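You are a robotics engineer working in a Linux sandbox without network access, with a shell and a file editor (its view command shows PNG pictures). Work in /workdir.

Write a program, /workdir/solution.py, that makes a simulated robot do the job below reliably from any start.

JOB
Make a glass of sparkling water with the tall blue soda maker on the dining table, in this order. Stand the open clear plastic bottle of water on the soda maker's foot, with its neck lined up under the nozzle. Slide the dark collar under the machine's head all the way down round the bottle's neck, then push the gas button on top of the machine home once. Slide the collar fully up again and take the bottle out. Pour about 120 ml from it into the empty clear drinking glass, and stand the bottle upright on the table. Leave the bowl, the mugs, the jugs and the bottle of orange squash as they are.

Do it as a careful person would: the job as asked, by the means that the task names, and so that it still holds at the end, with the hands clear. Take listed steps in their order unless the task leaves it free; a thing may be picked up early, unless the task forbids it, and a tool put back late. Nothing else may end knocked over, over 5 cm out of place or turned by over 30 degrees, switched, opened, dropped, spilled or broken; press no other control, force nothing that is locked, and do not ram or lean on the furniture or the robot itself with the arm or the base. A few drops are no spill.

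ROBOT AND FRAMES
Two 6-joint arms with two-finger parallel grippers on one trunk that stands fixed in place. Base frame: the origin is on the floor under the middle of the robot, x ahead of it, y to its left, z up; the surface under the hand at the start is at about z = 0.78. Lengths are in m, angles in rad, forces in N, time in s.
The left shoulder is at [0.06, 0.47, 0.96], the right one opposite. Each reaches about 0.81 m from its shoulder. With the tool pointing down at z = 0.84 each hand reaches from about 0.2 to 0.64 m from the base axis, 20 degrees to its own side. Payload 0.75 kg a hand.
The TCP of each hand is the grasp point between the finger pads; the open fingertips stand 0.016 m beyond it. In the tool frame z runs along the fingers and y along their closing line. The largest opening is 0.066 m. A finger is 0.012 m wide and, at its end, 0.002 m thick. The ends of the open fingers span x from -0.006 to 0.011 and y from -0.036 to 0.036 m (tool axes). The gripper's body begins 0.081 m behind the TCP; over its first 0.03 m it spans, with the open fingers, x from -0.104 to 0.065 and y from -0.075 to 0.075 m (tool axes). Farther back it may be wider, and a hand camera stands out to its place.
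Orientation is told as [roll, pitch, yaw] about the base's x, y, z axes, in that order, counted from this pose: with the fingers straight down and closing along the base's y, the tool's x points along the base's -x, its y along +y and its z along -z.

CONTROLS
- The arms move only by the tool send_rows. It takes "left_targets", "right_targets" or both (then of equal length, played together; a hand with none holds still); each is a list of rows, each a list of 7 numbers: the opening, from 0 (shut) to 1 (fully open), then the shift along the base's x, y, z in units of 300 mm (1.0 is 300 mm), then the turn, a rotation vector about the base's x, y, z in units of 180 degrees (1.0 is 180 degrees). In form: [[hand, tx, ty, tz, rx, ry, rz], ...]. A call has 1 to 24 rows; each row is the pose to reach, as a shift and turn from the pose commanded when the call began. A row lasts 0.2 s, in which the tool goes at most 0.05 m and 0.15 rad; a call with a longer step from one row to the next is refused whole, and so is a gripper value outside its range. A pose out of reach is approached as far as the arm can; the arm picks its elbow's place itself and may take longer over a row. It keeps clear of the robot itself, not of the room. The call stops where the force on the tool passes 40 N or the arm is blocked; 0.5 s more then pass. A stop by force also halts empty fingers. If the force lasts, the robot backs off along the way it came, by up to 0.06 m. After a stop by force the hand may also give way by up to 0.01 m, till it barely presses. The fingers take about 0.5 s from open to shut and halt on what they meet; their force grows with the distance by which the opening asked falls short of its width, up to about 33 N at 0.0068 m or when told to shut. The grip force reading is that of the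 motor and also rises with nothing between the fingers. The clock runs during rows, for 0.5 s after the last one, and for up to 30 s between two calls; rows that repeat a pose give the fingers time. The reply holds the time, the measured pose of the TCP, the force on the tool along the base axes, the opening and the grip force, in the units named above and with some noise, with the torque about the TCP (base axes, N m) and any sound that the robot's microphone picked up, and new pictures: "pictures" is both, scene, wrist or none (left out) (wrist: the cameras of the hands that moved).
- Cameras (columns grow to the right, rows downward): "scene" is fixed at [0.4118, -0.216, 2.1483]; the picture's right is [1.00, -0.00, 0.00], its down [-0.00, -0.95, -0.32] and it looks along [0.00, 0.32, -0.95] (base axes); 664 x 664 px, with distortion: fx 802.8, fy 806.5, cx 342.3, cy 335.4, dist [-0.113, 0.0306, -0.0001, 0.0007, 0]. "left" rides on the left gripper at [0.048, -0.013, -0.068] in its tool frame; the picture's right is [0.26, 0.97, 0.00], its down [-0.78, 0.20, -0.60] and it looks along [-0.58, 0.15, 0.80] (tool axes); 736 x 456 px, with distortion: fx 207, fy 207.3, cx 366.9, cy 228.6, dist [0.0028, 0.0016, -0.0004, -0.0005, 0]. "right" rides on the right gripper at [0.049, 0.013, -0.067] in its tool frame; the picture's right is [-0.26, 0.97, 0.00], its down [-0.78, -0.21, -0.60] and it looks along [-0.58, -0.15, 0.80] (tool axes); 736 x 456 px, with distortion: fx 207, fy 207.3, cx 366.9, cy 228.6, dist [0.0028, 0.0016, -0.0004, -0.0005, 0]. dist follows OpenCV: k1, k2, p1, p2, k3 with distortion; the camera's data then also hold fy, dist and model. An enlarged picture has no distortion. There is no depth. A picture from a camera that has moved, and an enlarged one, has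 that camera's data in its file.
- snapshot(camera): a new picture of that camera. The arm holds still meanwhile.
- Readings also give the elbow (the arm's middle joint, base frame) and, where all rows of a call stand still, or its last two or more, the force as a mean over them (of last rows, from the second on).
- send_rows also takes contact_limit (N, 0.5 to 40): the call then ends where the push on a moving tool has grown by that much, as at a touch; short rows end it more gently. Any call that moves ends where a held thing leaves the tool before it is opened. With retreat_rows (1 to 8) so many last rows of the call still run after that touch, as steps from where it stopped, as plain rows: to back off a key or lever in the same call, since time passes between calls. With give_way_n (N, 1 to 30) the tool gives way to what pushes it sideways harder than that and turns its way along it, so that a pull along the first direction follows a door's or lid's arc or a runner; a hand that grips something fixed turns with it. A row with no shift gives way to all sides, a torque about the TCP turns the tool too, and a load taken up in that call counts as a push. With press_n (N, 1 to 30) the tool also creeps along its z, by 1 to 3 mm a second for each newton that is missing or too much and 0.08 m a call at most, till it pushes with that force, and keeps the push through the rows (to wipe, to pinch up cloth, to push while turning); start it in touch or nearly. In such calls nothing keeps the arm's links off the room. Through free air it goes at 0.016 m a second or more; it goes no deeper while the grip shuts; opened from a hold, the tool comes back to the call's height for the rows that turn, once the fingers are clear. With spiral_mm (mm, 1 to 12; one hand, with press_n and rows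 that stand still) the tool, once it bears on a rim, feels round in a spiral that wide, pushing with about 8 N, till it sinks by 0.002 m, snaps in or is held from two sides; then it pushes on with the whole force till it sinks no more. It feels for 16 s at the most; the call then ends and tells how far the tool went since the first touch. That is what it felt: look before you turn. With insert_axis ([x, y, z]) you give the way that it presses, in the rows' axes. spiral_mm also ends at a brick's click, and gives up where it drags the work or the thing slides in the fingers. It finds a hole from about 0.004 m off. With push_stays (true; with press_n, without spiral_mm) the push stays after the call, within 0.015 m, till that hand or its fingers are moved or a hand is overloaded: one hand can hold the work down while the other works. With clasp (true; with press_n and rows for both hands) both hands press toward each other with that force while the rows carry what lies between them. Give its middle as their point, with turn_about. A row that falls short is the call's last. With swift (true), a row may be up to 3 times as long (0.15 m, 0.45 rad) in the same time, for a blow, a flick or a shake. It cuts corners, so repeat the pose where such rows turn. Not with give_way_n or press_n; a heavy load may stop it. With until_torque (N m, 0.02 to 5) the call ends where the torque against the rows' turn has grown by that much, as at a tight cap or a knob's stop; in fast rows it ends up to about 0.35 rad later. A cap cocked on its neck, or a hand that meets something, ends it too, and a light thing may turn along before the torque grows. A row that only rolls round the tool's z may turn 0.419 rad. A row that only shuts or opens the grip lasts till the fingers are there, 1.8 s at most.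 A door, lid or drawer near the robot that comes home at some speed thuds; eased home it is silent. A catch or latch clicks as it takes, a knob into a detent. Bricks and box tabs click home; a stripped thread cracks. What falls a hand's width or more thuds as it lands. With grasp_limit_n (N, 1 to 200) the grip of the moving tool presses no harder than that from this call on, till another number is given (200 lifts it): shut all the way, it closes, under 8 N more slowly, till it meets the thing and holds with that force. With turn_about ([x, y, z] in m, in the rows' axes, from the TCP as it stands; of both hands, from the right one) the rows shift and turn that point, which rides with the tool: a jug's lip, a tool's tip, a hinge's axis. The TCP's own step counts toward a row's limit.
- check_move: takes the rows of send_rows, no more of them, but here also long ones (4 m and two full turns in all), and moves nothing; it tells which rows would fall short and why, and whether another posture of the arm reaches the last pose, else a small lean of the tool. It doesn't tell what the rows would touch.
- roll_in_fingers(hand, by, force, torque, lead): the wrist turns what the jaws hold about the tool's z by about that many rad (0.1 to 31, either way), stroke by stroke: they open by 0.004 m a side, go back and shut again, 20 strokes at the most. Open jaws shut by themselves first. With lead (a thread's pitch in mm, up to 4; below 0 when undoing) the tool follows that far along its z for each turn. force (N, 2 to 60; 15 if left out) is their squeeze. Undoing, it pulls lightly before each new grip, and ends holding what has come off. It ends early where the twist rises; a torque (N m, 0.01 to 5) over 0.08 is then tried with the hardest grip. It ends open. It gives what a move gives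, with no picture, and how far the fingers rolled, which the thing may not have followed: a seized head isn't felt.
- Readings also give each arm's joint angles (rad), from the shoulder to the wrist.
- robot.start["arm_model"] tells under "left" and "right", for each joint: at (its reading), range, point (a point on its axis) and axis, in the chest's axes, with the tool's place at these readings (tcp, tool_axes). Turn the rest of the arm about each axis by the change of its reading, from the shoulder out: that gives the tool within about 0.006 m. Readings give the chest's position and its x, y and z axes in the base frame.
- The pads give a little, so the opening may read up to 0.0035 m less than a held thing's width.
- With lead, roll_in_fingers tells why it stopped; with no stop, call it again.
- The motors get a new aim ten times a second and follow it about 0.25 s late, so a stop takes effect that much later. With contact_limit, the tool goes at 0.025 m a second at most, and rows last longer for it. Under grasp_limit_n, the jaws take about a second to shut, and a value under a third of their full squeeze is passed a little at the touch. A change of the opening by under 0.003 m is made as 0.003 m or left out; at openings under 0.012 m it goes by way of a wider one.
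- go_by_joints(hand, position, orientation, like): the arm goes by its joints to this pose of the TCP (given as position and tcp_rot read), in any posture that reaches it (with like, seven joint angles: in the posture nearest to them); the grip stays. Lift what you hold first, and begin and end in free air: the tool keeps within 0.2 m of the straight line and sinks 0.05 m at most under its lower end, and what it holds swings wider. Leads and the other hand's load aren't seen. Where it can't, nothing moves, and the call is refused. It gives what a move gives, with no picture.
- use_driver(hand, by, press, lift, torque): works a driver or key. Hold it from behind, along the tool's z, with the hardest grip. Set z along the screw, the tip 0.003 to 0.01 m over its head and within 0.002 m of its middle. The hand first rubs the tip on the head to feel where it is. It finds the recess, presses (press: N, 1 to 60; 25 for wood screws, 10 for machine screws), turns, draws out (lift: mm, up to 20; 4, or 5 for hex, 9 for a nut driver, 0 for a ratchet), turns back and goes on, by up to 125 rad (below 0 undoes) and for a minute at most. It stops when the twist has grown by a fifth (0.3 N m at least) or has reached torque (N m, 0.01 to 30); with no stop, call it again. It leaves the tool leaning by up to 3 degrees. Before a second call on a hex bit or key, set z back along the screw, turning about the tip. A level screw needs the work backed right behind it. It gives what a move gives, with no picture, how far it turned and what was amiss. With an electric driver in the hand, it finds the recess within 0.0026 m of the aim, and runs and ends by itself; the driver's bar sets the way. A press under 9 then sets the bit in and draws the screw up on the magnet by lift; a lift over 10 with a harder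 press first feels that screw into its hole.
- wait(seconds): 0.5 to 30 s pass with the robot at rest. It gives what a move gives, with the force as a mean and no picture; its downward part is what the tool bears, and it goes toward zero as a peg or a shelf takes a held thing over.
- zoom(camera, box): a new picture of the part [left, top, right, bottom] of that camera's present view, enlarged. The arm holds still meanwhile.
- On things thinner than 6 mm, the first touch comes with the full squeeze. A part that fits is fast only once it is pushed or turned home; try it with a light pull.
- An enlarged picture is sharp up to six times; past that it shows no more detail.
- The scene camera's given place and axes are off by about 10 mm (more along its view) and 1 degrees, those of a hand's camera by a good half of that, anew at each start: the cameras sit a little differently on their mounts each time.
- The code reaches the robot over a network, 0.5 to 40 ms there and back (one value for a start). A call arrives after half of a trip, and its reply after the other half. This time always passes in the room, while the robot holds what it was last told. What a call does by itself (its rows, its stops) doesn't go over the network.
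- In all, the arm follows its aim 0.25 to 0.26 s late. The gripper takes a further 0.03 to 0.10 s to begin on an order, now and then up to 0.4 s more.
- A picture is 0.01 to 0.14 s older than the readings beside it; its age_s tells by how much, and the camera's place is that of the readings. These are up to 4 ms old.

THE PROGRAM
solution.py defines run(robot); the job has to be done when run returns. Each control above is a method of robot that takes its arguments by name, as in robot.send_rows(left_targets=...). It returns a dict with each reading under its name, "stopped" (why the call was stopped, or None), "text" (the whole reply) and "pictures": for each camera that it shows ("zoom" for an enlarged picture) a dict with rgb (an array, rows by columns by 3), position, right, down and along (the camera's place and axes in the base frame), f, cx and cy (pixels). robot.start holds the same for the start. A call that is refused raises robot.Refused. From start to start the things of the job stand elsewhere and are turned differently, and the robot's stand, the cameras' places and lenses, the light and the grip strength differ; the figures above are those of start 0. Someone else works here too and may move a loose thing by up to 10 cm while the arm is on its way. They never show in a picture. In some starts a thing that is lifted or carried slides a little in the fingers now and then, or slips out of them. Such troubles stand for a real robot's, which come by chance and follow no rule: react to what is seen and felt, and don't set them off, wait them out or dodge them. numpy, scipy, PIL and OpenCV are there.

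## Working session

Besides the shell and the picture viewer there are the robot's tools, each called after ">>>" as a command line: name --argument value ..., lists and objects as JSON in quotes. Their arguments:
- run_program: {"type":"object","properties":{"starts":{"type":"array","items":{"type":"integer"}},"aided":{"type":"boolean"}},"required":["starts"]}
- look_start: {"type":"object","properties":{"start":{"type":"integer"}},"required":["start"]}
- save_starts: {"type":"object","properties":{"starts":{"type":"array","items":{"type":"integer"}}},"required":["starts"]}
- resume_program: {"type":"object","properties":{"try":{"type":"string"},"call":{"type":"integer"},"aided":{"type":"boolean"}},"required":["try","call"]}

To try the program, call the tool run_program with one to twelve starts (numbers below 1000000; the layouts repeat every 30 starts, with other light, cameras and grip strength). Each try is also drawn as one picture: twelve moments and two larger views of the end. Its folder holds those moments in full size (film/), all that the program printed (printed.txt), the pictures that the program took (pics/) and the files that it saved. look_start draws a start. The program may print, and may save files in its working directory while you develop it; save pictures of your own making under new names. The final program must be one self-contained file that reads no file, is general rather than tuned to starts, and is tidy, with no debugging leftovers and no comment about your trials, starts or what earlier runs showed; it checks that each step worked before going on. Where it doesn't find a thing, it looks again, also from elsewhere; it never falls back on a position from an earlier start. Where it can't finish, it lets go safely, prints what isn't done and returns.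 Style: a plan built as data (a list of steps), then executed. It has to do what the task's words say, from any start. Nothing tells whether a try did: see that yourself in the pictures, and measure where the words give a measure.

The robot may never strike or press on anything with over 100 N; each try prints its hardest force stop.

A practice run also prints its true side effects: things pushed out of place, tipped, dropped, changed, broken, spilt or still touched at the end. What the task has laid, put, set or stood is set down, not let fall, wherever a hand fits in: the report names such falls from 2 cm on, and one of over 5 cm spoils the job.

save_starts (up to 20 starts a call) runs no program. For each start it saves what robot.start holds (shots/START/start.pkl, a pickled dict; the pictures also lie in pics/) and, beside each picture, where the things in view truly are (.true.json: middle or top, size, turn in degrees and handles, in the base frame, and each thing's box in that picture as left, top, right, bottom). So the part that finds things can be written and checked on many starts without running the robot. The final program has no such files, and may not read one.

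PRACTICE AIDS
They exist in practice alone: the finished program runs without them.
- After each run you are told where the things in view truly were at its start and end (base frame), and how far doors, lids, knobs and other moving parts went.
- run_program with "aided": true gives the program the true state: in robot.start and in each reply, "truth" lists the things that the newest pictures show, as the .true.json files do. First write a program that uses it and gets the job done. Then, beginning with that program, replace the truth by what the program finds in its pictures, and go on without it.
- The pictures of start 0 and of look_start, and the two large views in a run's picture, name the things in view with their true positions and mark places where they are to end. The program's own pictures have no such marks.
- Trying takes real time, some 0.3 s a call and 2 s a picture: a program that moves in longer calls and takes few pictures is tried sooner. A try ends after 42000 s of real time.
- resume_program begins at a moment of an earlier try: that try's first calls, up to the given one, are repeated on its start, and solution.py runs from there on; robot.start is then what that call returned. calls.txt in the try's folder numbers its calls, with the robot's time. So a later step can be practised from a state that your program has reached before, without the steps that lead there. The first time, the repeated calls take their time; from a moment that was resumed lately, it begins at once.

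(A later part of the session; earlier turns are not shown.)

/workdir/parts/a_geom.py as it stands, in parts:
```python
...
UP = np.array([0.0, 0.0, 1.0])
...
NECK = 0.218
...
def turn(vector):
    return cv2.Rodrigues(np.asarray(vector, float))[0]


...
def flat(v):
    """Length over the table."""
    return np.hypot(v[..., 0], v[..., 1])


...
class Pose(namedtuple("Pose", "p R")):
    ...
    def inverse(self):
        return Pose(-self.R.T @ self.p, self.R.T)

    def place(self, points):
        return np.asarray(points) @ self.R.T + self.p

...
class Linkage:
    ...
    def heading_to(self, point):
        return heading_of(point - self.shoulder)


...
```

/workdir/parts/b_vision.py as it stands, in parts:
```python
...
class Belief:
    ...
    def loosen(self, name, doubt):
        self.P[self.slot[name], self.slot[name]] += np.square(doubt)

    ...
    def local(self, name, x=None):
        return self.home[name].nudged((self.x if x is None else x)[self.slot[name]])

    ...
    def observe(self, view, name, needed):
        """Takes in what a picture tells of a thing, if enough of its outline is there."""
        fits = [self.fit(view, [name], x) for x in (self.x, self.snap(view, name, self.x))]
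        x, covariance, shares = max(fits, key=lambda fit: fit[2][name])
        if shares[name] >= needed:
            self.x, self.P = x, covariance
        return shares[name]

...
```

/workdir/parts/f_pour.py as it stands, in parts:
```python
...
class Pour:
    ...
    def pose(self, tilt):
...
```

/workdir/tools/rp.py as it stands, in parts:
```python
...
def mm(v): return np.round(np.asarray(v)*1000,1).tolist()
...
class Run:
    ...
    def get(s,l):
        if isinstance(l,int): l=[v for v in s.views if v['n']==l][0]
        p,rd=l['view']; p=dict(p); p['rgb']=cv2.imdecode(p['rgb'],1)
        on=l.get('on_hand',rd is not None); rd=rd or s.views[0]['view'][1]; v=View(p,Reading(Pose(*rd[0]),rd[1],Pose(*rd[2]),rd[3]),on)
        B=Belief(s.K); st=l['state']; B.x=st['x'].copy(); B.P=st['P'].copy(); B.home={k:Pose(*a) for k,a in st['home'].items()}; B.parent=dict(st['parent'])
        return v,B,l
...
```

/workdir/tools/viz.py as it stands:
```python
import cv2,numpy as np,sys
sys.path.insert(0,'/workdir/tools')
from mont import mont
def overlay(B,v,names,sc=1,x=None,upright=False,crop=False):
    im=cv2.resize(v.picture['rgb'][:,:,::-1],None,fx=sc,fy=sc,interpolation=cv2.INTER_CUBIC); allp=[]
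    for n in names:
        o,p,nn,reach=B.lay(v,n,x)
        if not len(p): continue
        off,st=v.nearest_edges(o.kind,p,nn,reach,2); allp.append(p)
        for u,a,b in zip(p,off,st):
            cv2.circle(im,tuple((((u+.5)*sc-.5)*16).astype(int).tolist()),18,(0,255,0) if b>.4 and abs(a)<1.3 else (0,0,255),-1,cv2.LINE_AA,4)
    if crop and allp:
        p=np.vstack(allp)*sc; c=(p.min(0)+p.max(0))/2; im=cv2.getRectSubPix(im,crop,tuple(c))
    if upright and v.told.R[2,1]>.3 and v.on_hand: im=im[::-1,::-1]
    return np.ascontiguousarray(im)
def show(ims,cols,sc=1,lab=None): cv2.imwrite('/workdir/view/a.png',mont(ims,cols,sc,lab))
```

```bash
cd /workdir/tools; cat > t_slid.py <<'E'
from rp import *
for name in sys.argv[1:]:
    R=Run(name)
    for l in R.views:
        if l['on_hand'] and l['state']['parent'].get('bottle')=='hand' and 'check_hold' in l['by']:
            out=[]
            for ax in (0,.006):
                v,B,_=R.get(l); B.loosen('bottle',[ax,0,ax/3,0,0,0]); B.observe(v,'machine',.3); s=B.observe(v,'bottle',.3)
                T=l['truth']; org=np.array(T["soda maker's seat"]['top'])-[0,0,.015]; p=B.pose('machine').inverse()@B.pose('bottle',v.reading)
                out+=[round(float(s),2),mm(B.local('bottle').p),mm(p.place([0,0,.114-NECK])-(T['soda bottle']['centre']-org))]
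            print(name,l['n'],*out)
E
python3 t_slid.py 017_start17 017_start7 017_start0
```

```text
017_start17 29 0.82 [-1.2, -0.1, -0.2] [-0.2, -3.6, 0.0] 0.82 [-1.4, -0.1, -0.1] [-0.7, -3.6, 0.3]
017_start17 33 0.89 [-1.7, -0.2, -0.0] [1.6, -2.5, -1.6] 0.89 [-1.7, -0.2, 0.0] [1.5, -2.5, -1.5]
017_start17 35 0.88 [-1.8, -0.1, 0.1] [3.4, -0.3, 4.7] 0.88 [-1.8, -0.1, 0.1] [3.4, -0.3, 4.7]
017_start17 37 0.86 [-1.7, 0.1, 0.4] [4.8, 0.7, 5.0] 0.86 [-1.7, 0.1, 0.4] [4.8, 0.7, 5.0]
017_start17 42 0.74 [-1.5, -0.1, 0.6] [4.5, -0.3, 4.4] 0.74 [-1.5, -0.0, 0.7] [4.5, -0.3, 4.4]
017_start17 46 0.75 [-1.1, 0.0, 0.1] [2.6, -0.3, 3.0] 0.75 [-1.1, 0.0, 0.0] [2.6, -0.3, 2.9]
017_start17 50 0.54 [-1.9, 0.1, 0.6] [2.2, -2.3, 0.1] 0.55 [-2.0, 0.2, 0.8] [2.2, -2.4, 0.2]
017_start17 88 0.58 [0.5, 0.7, -2.3] [3.2, -0.4, -3.4] 0.58 [0.5, 0.6, -2.4] [3.2, -0.4, -3.5]
017_start17 91 0.54 [0.9, 0.7, -2.4] [3.4, -0.1, -3.8] 0.52 [0.9, 0.7, -2.4] [3.4, -0.1, -3.9]
017_start17 93 0.56 [0.8, 0.8, -2.4] [3.6, -0.2, -3.5] 0.54 [0.9, 0.8, -2.4] [3.7, -0.3, -3.5]
017_start17 197 0.62 [-0.4, 0.6, -2.2] [2.3, -0.3, -3.3] 0.66 [-0.3, 0.6, -2.4] [2.4, -0.3, -3.4]
017_start17 204 0.18 [-0.4, 0.6, -2.2] [3.7, -0.5, 14.6] 0.55 [15.3, 1.0, 1.1] [7.8, -1.0, -1.0]
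017_start17 210 0.25 [-0.4, 0.6, -2.2] [-17.8, -12.4, 6.4] 0.36 [8.7, 1.0, -0.4] [-15.7, -6.7, -2.5]
017_start17 216 0.22 [-0.4, 0.6, -2.2] [-43.9, -24.1, -0.4] 0.24 [-0.4, 0.6, -2.2] [-43.9, -24.1, -0.4]
017_start7 36 0.76 [-2.7, -0.7, -1.5] [-0.2, -0.1, 0.9] 0.76 [-2.7, -0.7, -1.6] [-0.2, -0.1, 0.9]
017_start7 40 0.82 [-2.7, -0.6, -1.6] [-2.7, -1.6, -0.3] 0.82 [-2.8, -0.6, -1.6] [-2.7, -1.6, -0.3]
017_start7 42 0.77 [-2.6, -0.3, -1.6] [1.0, -1.5, -1.1] 0.79 [-2.6, -0.3, -1.6] [1.0, -1.5, -1.1]
017_start7 44 0.76 [-2.6, -0.2, -1.4] [1.0, -1.2, -2.0] 0.76 [-2.6, -0.2, -1.4] [1.0, -1.2, -2.0]
017_start7 49 0.75 [-2.7, -0.4, -0.8] [1.8, -0.5, 3.3] 0.75 [-2.7, -0.4, -0.8] [1.8, -0.5, 3.3]
017_start7 55 0.67 [-2.3, -0.5, -0.7] [0.8, -1.1, 3.2] 0.67 [-2.3, -0.6, -0.7] [0.8, -1.1, 3.2]
017_start7 59 0.6 [-2.2, -0.4, -0.5] [0.3, -0.7, 2.4] 0.59 [-2.2, -0.4, -0.5] [0.3, -0.7, 2.4]
017_start0 33 0.71 [-0.8, -0.1, -0.5] [-1.1, 0.0, -1.3] 0.69 [-0.8, -0.1, -0.5] [-1.0, 0.0, -1.4]
017_start0 37 0.64 [-0.9, -0.3, -0.4] [4.0, -0.4, -3.2] 0.65 [-0.8, -0.3, -0.4] [4.0, -0.3, -3.2]
017_start0 39 0.84 [-1.6, -0.0, -0.5] [1.2, -0.6, -2.7] 0.84 [-1.6, -0.1, -0.5] [1.1, -0.6, -2.7]
017_start0 41 0.83 [-1.2, 0.2, -0.5] [0.9, -1.4, -3.0] 0.83 [-1.2, 0.2, -0.5] [0.9, -1.4, -3.0]
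017_start0 46 0.71 [-1.3, 0.1, -0.3] [1.4, -0.0, 1.2] 0.71 [-1.3, 0.1, -0.2] [1.3, -0.0, 1.2]
017_start0 51 0.66 [-1.2, 0.1, 0.2] [0.7, -2.0, 1.4] 0.66 [-1.2, 0.2, 0.2] [0.7, -2.0, 1.4]
017_start0 55 0.63 [-1.0, 0.1, 0.3] [0.7, -1.3, 0.6] 0.65 [-1.0, 0.1, 0.3] [0.7, -1.3, 0.6]
017_start0 80 0.59 [-1.0, 0.1, -1.5] [0.3, -1.6, -0.6] 0.57 [-1.0, 0.3, -1.5] [0.3, -1.7, -0.6]
017_start0 85 0.63 [-0.9, 0.1, -1.8] [0.7, -0.8, -1.2] 0.63 [-0.9, 0.1, -1.9] [0.7, -0.8, -1.2]
017_start0 88 0.59 [-0.9, 0.1, -1.6] [0.7, -1.2, -1.3] 0.59 [-0.9, 0.1, -1.6] [0.7, -1.2, -1.3]
017_start0 118 0.61 [-1.0, 0.0, -0.9] [0.3, -1.2, -1.8] 0.59 [-1.0, 0.0, -1.0] [0.2, -1.2, -1.8]
017_start0 123 0.64 [-1.1, 0.1, -1.5] [-0.0, -0.3, -1.4] 0.62 [-1.1, 0.1, -1.5] [-0.0, -0.3, -1.4]
017_start0 126 0.62 [-1.1, 0.1, -1.3] [0.7, -1.0, -1.5] 0.62 [-1.1, 0.1, -1.3] [0.7, -1.0, -1.5]
017_start0 155 0.64 [-0.5, -0.1, -1.7] [1.0, -0.6, -1.8] 0.66 [-0.5, -0.1, -1.8] [1.0, -0.6, -1.8]
017_start0 160 0.65 [-0.2, -0.0, -1.9] [0.8, -0.5, -1.6] 0.65 [-0.2, -0.1, -1.9] [0.8, -0.5, -1.6]
017_start0 162 0.7 [-0.3, -0.1, -1.7] [0.7, -0.8, -1.8] 0.7 [-0.3, -0.1, -1.7] [0.7, -0.8, -1.8]
017_start0 202 0.72 [-0.6, 0.1, -1.1] [0.5, -0.9, -2.3] 0.72 [-0.6, 0.1, -1.1] [0.5, -0.9, -2.3]
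017_start0 206 0.63 [-0.2, 0.2, -1.4] [0.5, -0.6, -2.4] 0.63 [-0.2, 0.2, -1.4] [0.5, -0.6, -2.4]
017_start0 208 0.63 [-0.7, 0.1, -1.2] [1.1, -0.9, -2.8] 0.63 [-0.7, 0.1, -1.2] [1.1, -0.9, -2.8]
017_start0 325 0.63 [-0.3, 0.1, -1.5] [0.4, -0.2, -3.0] 0.62 [-0.3, 0.1, -1.5] [0.4, -0.2, -3.0]
017_start0 329 0.62 [-0.3, -0.0, -1.9] [0.6, -0.3, -2.4] 0.64 [-0.3, -0.0, -1.9] [0.6, -0.3, -2.4]
017_start0 333 0.64 [-0.5, 0.0, -2.0] [0.0, 0.3, -4.3] 0.66 [-0.2, -0.1, -2.5] [0.1, 0.1, -4.6]
017_start0 339 0.62 [-0.0, -0.0, -2.0] [0.8, 0.1, -4.9] 0.6 [-0.1, 0.0, -2.0] [0.8, 0.2, -4.9]
017_start0 343 0.79 [-0.8, -0.1, -2.4] [1.6, 1.0, -4.1] 0.79 [-0.8, -0.1, -2.4] [1.6, 1.1, -4.1]
017_start0 344 0.81 [-0.7, -0.2, -2.4] [1.6, 0.9, -4.1] 0.81 [-0.7, -0.2, -2.4] [1.6, 0.9, -4.1]
017_start0 347 0.68 [0.1, -0.3, -1.9] [1.6, -1.5, -0.5] 0.65 [0.1, -0.2, -1.9] [1.6, -1.5, -0.5]
017_start0 349 0.64 [0.0, -0.3, -2.3] [-1.9, -2.1, -1.9] 0.65 [0.0, -0.3, -2.3] [-1.9, -2.1, -1.9]
017_start0 351 0.79 [-0.5, -0.0, -2.4] [-4.7, 0.4, -1.6] 0.65 [-0.5, -0.0, -2.3] [-4.5, 0.3, -1.6]
017_start0 355 0.77 [-0.7, -0.2, -2.4] [-1.6, -1.1, 4.2] 0.77 [-0.7, -0.2, -2.4] [-1.6, -1.1, 4.2]
017_start0 358 0.68 [-0.6, -0.3, -2.3] [-5.0, 0.2, -0.4] 0.67 [-0.5, -0.3, -2.3] [-5.0, 0.2, -0.4]
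017_start0 361 0.61 [-0.7, -0.6, -2.4] [-5.8, -0.4, 1.1] 0.62 [-0.7, -0.6, -2.4] [-5.8, -0.4, 1.1]
017_start0 450 0.7 [-0.5, -0.2, -3.1] [-0.8, -3.0, 0.3] 0.7 [-0.5, -0.2, -3.1] [-0.8, -3.0, 0.3]
017_start0 452 0.65 [-0.6, 0.1, -2.8] [0.3, -1.5, -1.4] 0.65 [-0.6, 0.1, -2.8] [0.3, -1.5, -1.4]
017_start0 454 0.83 [-0.3, -0.1, -2.8] [2.1, -1.2, -2.6] 0.83 [-0.3, -0.1, -2.8] [2.1, -1.2, -2.6]
017_start0 456 0.83 [-0.4, -0.3, -3.0] [3.8, -1.0, -5.7] 0.83 [-0.4, -0.3, -3.0] [3.8, -1.0, -5.7]
```

```bash
cd /workdir/tools; cat > t_cal.py <<'E'
import rp
from rp import *
variants=[(.039,.0187,.0183,.039),(.0384,.0187,.0183,.039),(.0384,.0187,.0183,.0384),(.0384,.0182,.0178,.0384),(.0378,.0182,.0178,.039)]
for name in sys.argv[1:]:
    R=Run(name); rows=[]
    for l in R.views:
        T=l['truth']
        if not(l['on_hand'] and 'bottle' in l['tag'] and 'soda bottle' in T and T['soda bottle']['n']==l['n'] and l['view'][0]['f']<300): continue
        org=np.array(T["soda maker's seat"]['top'])-[0,0,.015]; true=T['soda bottle']['centre']-org
        if flat(true)>.03 or T['soda bottle']['tilt']>3: continue
        out=[]
        for a,b,c,d in variants:
            rp.BOTTLE=((a,-NECK),(a,.15-NECK),(b,.204-NECK),(c,.228-NECK)); rp.BOTTLE_RING=(d,.15-NECK)
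            v,B,_=R.get(l); held=B.parent['bottle']=='hand'
            B.loosen('bottle',[.003,.003,.003,0,0,0] if held else [.005,.005,0,0,0,0]); B.observe(v,'machine',.3); s=B.observe(v,'bottle',.3)
            p=B.pose('machine').inverse()@B.pose('bottle',v.reading); e=p.place([0,0,.114-NECK])-true; h=R.K.heading_to(org)
            out.append([s*100,*(turn(-h*UP)@e*1000)])
        d=flat(B.pose('hand',v.reading).p-org)
        print(name,l['n'],'H' if held else 'S',round(d*1000),'  '.join('%3d %4.1f %4.1f %4.1f'%tuple(o) for o in out))
E
python3 t_cal.py 017_start17 017_start7 017_start0 016_start7 016_start17 2>&1 | cut -c1-140
```

```text
017_start17 50 H 4  57  2.9 -1.7  0.4   54  2.3 -2.0  0.5   61  2.9 -0.2 -0.5   54  1.8 -2.1  0.9   53  1.3 -0.4 -0.8
017_start17 55 H 6  61  2.6 -0.7 -1.3   59  2.0 -0.9 -1.2   59  1.9 -0.7 -1.0   63  1.4 -1.0 -0.9   58  2.5  0.4 -1.5
017_start17 58 H 5  59  4.9  0.3 -1.3   61  2.6 -1.2 -0.7   55  2.6 -1.1 -0.4   56  2.0 -1.4 -0.2   59  3.0 -0.1 -0.8
017_start17 66 S 59  56  3.3 -0.1 -0.9   55  3.7  0.2 -0.9   58  3.5  0.2 -0.9   55  2.3 -0.0 -0.9   54  1.8 -0.0 -0.9
017_start17 72 S 161  64  3.9  0.4 -0.9   66  1.4  0.2 -0.8   68  1.3  0.2 -0.8   68  0.1  0.0 -0.8   66 -1.4  0.1 -0.8
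017_start17 77 S 68  54  3.6  0.4 -1.0   53  2.4  0.2 -1.0   56  2.3  0.2 -1.0   59  1.4  0.2 -1.0   61  2.2  0.6 -1.0
017_start17 81 S 2  51  2.8  1.2 -0.9   47  2.3  0.1 -1.1   50  4.3  1.4 -1.1   54  4.3  1.3 -1.0   56  2.6  1.0 -1.1
017_start17 88 H 3  57  3.2  0.6 -3.4   62 -2.3  1.6 -4.6   56  2.6  0.6 -2.8   54  2.2  0.8 -2.8   60  1.2  0.4 -2.6
017_start17 91 H 5  55  3.7  1.1 -3.1   62  2.3  0.9 -3.1   57  2.5  0.8 -2.9   56  0.2  0.4 -5.5   52 -0.4 -1.0 -2.2
017_start17 93 H 8  55  3.5  0.9 -3.4   55  3.0  0.8 -2.7   57  3.1  0.9 -2.5   57  0.9  0.2 -4.6   51  2.0  0.6 -2.6
017_start17 101 S 54  62  2.2  0.0 -1.1   62  0.9 -0.1 -1.1   59  3.1  0.4 -1.1   64  0.3 -0.1 -1.1   62 -1.0 -0.2 -1.1
017_start17 182 S 155  58  2.9  0.6 -1.0   66  0.1  0.7 -1.0   66 -0.0  0.6 -1.0   65 -0.4  0.5 -1.0   66 -2.1  0.5 -0.9
017_start17 188 S 64  51  4.0  0.5 -1.1   52  2.2  0.3 -1.1   53  3.0  0.4 -1.1   55  2.0  0.4 -1.1   56  0.7  0.5 -1.1
017_start17 192 S 11  54  3.8  0.8 -1.1   58  3.3  0.7 -1.1   60  3.3  0.8 -1.1   59  3.6  1.5 -1.2   67  1.2  0.5 -1.2
017_start17 197 H 10  63  2.2  0.3 -3.2   52  2.0 -0.2 -2.7   55  2.2 -0.2 -2.6   55 -1.0 -0.7 -5.7   51  1.1 -0.5 -2.7
017_start17 204 H 15  52 10.5  0.2  3.3   43 10.8  0.2  4.0   52 10.7  0.2  3.9   43 10.1 -0.8  2.9   57 13.5  0.9  5.6
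017_start7 59 H 2  58  0.6 -0.6  2.4   64 -0.3 -0.6  2.6   66 -0.1 -0.7  2.5   62 -0.6 -1.0  2.6   59 -1.5 -0.9  2.9
017_start7 62 H 5  64  0.9 -0.7  2.1   68  0.5 -0.9  2.2   66  0.7 -1.0  2.0   63  0.0 -1.0  2.2   63 -0.7 -1.1  2.3
017_start7 65 H 2  65  1.1  0.1  2.1   64  0.6 -0.1  2.2   68  0.7 -0.1  2.1   61  0.1 -0.2  2.3   57 -0.6 -0.3  2.5
017_start7 67 H 2  64  0.8 -0.5  1.4   62  0.4 -0.7  1.5   66  0.6 -0.7  1.4   58  0.2 -0.9  1.5   56 -0.7 -0.8  1.8
017_start7 69 H 4  66  1.8 -1.0  1.5   66  1.1 -1.0  1.8   71  1.0 -1.0  1.6   65  0.6 -1.1  1.8   61 -0.1 -1.1  2.1
017_start7 76 S 62  63  2.8 -0.3 -0.7   68  1.2 -0.2 -0.7   68  0.8 -0.1 -0.7   68  0.6 -0.4 -0.7   68 -0.0 -0.4 -0.7
017_start0 55 H 22  62  1.2 -0.9  0.6   62  0.8 -1.2  0.7   64  0.6 -1.0  0.7   65  0.0 -1.1  0.9   58  1.3  0.1  0.7
017_start0 62 S 66  58  4.0 -1.1 -0.8   61  2.8 -1.2 -0.8   61  2.7 -1.2 -0.8   58  1.7 -1.3 -0.8   59  0.9 -1.3 -0.8
017_start0 67 S 168  60 -4.6 -0.1 -0.9   56 -4.6 -0.3 -0.9   58 -4.6 -0.3 -0.9   58 -5.9 -0.4 -0.9   56 -5.3 -0.7 -0.9
017_start0 73 S 69  60  3.5 -0.9 -0.8   59  2.1 -0.9 -0.8   60  2.0 -1.0 -0.8   60  1.1 -1.2 -0.8   58  0.2 -1.1 -0.8
017_start0 77 S 20  63  2.0 -0.5 -0.9   67  1.6 -0.5 -0.9   65  1.2 -0.5 -0.9   68  1.0 -0.9 -0.9   56  0.8 -0.7 -0.9
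017_start0 80 H 21  57  1.0 -1.4 -0.6   68  0.1 -1.5 -0.3   67  0.2 -1.4 -0.5   61 -0.1 -1.6 -0.4   46  0.5 -0.3 -0.4
017_start0 85 H 23  64  1.0 -0.4 -1.2   69  0.4 -0.7 -1.0   65  0.4 -0.6 -1.1   65 -0.1 -0.6 -1.0   64 -0.9 -1.0 -0.6
017_start0 88 H 20  62  1.1 -0.7 -1.3   62  0.5 -0.9 -1.2   64  0.6 -0.8 -1.3   67  0.1 -1.0 -1.1   61 -0.8 -1.2 -0.8
017_start0 97 S 67  63  2.9 -0.1 -0.9   66  1.9 -0.2 -0.9   64  1.7 -0.2 -0.9   61  0.5 -0.3 -0.9   62  0.1 -0.3 -0.9
017_start0 103 S 164  56 -3.1  0.6 -1.0   60 -3.3  0.4 -1.0   60 -3.3  0.4 -1.0   60 -4.0  0.1 -1.0   59 -5.0  0.1 -1.0
017_start0 106 S 70  61  3.0 -0.3 -1.0   63  2.2 -0.3 -1.0   63  1.8 -0.4 -1.0   60  0.5 -0.6 -1.0   60  0.1 -0.5 -1.0
017_start0 110 S 19  63  1.9  0.2 -1.0   63  1.2  0.4 -1.1   64  0.9  0.4 -1.0   65  0.5  0.0 -1.0   58  0.1 -0.1 -1.0
017_start0 118 H 22  60  0.8 -1.0 -1.8   65  0.0 -1.2 -1.6   64  0.2 -1.1 -1.7   53  1.6 -0.1 -2.0   52  0.5 -0.1 -1.6
017_start0 123 H 22  61  0.1 -0.3 -1.4   64 -0.4 -0.7 -1.3   64 -0.6 -0.5 -1.4   65 -1.0 -0.7 -1.3   61 -1.8 -1.0 -0.9
017_start0 126 H 23  62  1.1 -0.5 -1.5   64  0.3 -0.7 -1.3   67  0.4 -0.7 -1.5   60 -0.1 -0.9 -1.3   54  0.9  0.4 -1.4
017_start0 136 S 66  61  2.7 -0.2 -1.0   60  1.8 -0.3 -1.0   62  1.8 -0.3 -1.0   62  0.5 -0.4 -1.0   62  0.2 -0.4 -1.0
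017_start0 142 S 165  58 -3.1  0.4 -1.1   61 -3.1  0.3 -1.1   60 -3.2  0.2 -1.1   60 -3.9 -0.1 -1.1   61 -4.8 -0.1 -1.1
017_start0 148 S 70  57  2.9 -0.3 -1.1   63  1.6 -0.4 -1.1   62  1.6 -0.4 -1.1   58  0.8 -0.6 -1.1   61 -0.0 -0.6 -1.1
017_start0 152 S 21  62  2.1 -0.0 -1.2   62  1.3  0.1 -1.2   60  1.1  0.1 -1.2   70  0.6 -0.3 -1.2   62  0.7 -0.4 -1.2
017_start0 155 H 21  64  1.1 -0.0 -1.8   60  2.1  0.8 -2.0   57  2.4  1.4 -2.0   56  1.7  1.0 -2.0   51  1.0  1.0 -1.7
017_start0 160 H 23  64  0.8 -0.1 -1.5   63  0.3 -0.5 -1.4   64  0.2 -0.4 -1.2   65 -0.3 -0.5 -1.3   61 -1.1 -0.8 -1.0
017_start0 162 H 22  68  1.0 -0.3 -1.8   64  0.3 -0.6 -1.6   67  0.2 -0.3 -1.8   70 -0.1 -0.6 -1.6   52  0.8  0.6 -1.7
017_start0 166 H 21  66  0.5 -0.8 -1.8   66 -0.1 -1.0 -1.6   63 -0.2 -0.9 -1.7   71 -0.6 -1.1 -1.6   68 -1.3 -1.3 -1.4
017_start0 169 H 21  63  1.2 -0.1 -2.2   62  0.5 -0.3 -1.9   69  0.3 -0.2 -2.0   69  0.1 -0.4 -1.9   58 -0.8 -0.5 -1.8
017_start0 172 H 23  67  0.9 -0.1 -3.1   69  0.4 -0.3 -2.9   67  0.1 -0.1 -3.0   69 -0.2 -0.3 -2.9   50  0.8  0.9 -3.0
017_start0 175 H 24  65  0.8 -0.2 -2.2   64  0.3 -0.5 -2.1   63  0.2 -0.4 -2.1   62 -0.3 -0.6 -2.0   56  0.7  0.6 -2.1
017_start0 183 S 65  61  1.6  0.0 -1.1   63  0.7 -0.0 -1.1   60  0.7 -0.0 -1.1   58 -0.3 -0.2 -1.1   63 -0.8 -0.1 -1.1
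017_start0 188 S 170  51  1.0  1.5 -1.2   63 -4.8  0.8 -1.3   61 -4.8  0.7 -1.3   60 -5.5  0.5 -1.3   63 -6.6  0.5 -1.3
017_start0 194 S 70  62  1.5 -0.5 -1.1   60  0.7 -0.6 -1.1   61  0.4 -0.6 -1.1   61 -0.6 -0.8 -1.1   63 -0.8 -0.7 -1.1
017_start0 198 S 21  64  0.4  0.5 -1.2   66  0.0  0.6 -1.2   62 -0.0  0.5 -1.2   64 -0.4  0.1 -1.2   59 -0.2 -0.0 -1.2
017_start0 202 H 24  73  0.9 -0.6 -2.3   68 -0.1 -0.8 -2.1   67  0.1 -0.7 -2.2   56  1.3  0.4 -2.5   57  0.5  0.2 -2.2
017_start0 206 H 24  62  0.7 -0.4 -2.4   65  0.0 -0.6 -2.2   67 -0.0 -0.5 -2.1   63 -0.5 -0.7 -2.2   64 -1.4 -0.8 -1.8
017_start0 208 H 22  64  1.4 -0.2 -2.8   66  0.7 -0.4 -2.6   68  0.8 -0.2 -2.5   56  2.0  1.1 -3.0   54  1.1  0.7 -2.7
017_start0 212 H 19  62  0.9 -0.1 -2.9   68  0.3 -0.3 -2.7   69  0.2 -0.2 -2.8   69 -0.2 -0.3 -2.7   52  0.8  0.9 -2.7
017_start0 215 H 20  63  0.7 -0.0 -2.2   68  0.1 -0.2 -2.0   65  0.1 -0.1 -2.0   67 -0.2 -0.3 -2.0   61 -1.1 -0.4 -1.7
017_start0 218 H 19  63  1.0  0.7 -2.5   64  0.4  0.5 -2.4   64  0.4  0.5 -2.5   67 -0.0  0.4 -2.3   59 -0.8  0.3 -2.0
017_start0 220 H 18  64  0.9  0.4 -2.1   69  0.5  0.1 -1.9   63  0.5  0.1 -2.0   67  0.1  0.1 -1.9   61 -0.8 -0.1 -1.6
017_start0 228 S 64  56  2.0  0.9 -1.2   60  0.8  0.9 -1.2   56  0.9  0.9 -1.2   60 -0.1  0.7 -1.2   66 -0.4  0.8 -1.2
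017_start0 309 S 164  58 -4.9  1.1 -1.4   60 -5.4  0.9 -1.4   61 -5.5  0.9 -1.4   59 -5.6  0.7 -1.4   57 -7.3  0.8 -1.3
017_start0 313 S 65  58  0.8 -0.0 -1.2   60 -0.2 -0.1 -1.2   57 -0.2 -0.2 -1.2   57 -1.3 -0.3 -1.2   60 -1.7 -0.3 -1.2
017_start0 317 S 19  70  0.6  0.5 -1.3   67 -0.4  0.6 -1.3   67 -0.4  0.6 -1.3   68 -0.9  0.2 -1.3   67 -0.9  0.2 -1.3
017_start0 325 H 21  64  0.4 -0.0 -3.0   63 -0.3 -0.2 -2.8   63 -0.3 -0.0 -2.8   53  1.1  1.2 -3.2   50  0.1  0.8 -2.8
017_start0 329 H 22  65  0.7  0.1 -2.4   69 -0.2 -0.0 -2.2   66 -0.0  0.0 -2.3   66 -0.5 -0.1 -2.2   68 -1.4 -0.3 -2.0
```

```bash
cd /workdir/runs; for r in 017_start0 017_start7 017_start17; do grep -v '^$' $r/printed.txt | grep "look ('collar" | sed "s/bottle true.*collar/ /" | cut -c1-100; done
```

```text
   233 look ('collar',) -> 0.86 [0.71, 0.86]   0.001/-0.0000
   239 look ('collar',) -> 0.75 [0.83, 0.75]   0.001/-0.0000
   255 look ('collar',) -> 0.54 [0.65, 0.54]   0.095/0.0943
   280 look ('collar',) -> 0.78 [0.7, 0.78]   0.095/0.0939
   286 look ('collar',) -> 0.74 [0.66, 0.74]   0.095/0.0940
   304 look ('collar',) -> 0.52 [0.79, 0.52]   0.0/0.0025
   81 look ('collar',) -> 0.88 [0.82, 0.88]   0.0007/-0.0000
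   84 look ('collar',) -> 0.77 [0.83, 0.77]   0.0007/-0.0001
   99 look ('collar',) -> 0.62 [0.65, 0.62]   0.095/0.0939
   126 look ('collar',) -> 0.78 [0.72, 0.78]   0.095/0.0938
   132 look ('collar',) -> 0.77 [0.62, 0.77]   0.095/0.0939
   148 look ('collar',) -> 0.63 [0.58, 0.63]   0.0882/0.0867
   154 look ('collar',) -> 0.71 [0.62, 0.71]   0.0882/0.0869
   174 look ('collar',) -> 0.65 [0.68, 0.65]   0.0843/0.0842
   180 look ('collar',) -> 0.72 [0.6, 0.72]   0.0843/0.0840
   195 look ('collar',) -> 0.62 [0.69, 0.62]   0.0828/0.0820
   198 look ('collar',) -> 0.74 [0.62, 0.74]   0.0828/0.0818
   214 look ('collar',) -> 0.84 [0.68, 0.84]   0.0799/0.0787
   220 look ('collar',) -> 0.71 [0.63, 0.71]   0.0799/0.0787
   236 look ('collar',) -> 0.71 [0.66, 0.71]   0.0753/0.0737
   242 look ('collar',) -> 0.75 [0.65, 0.75]   0.0753/0.0738
   106 look ('collar',) -> 0.83 [0.74, 0.83]   0.0008/-0.0000
   110 look ('collar',) -> 0.65 [0.78, 0.65]   0.0008/-0.0001
   125 look ('collar',) -> 0.77 [0.67, 0.77]   0.095/0.0937
   153 look ('collar',) -> 0.54 [0.45, 0.54]   0.095/0.0941
   159 look ('collar',) -> 0.74 [0.58, 0.74]   0.095/0.0941
   176 look ('collar',) -> 0.68 [0.69, 0.68]   0.0001/-0.0025
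```

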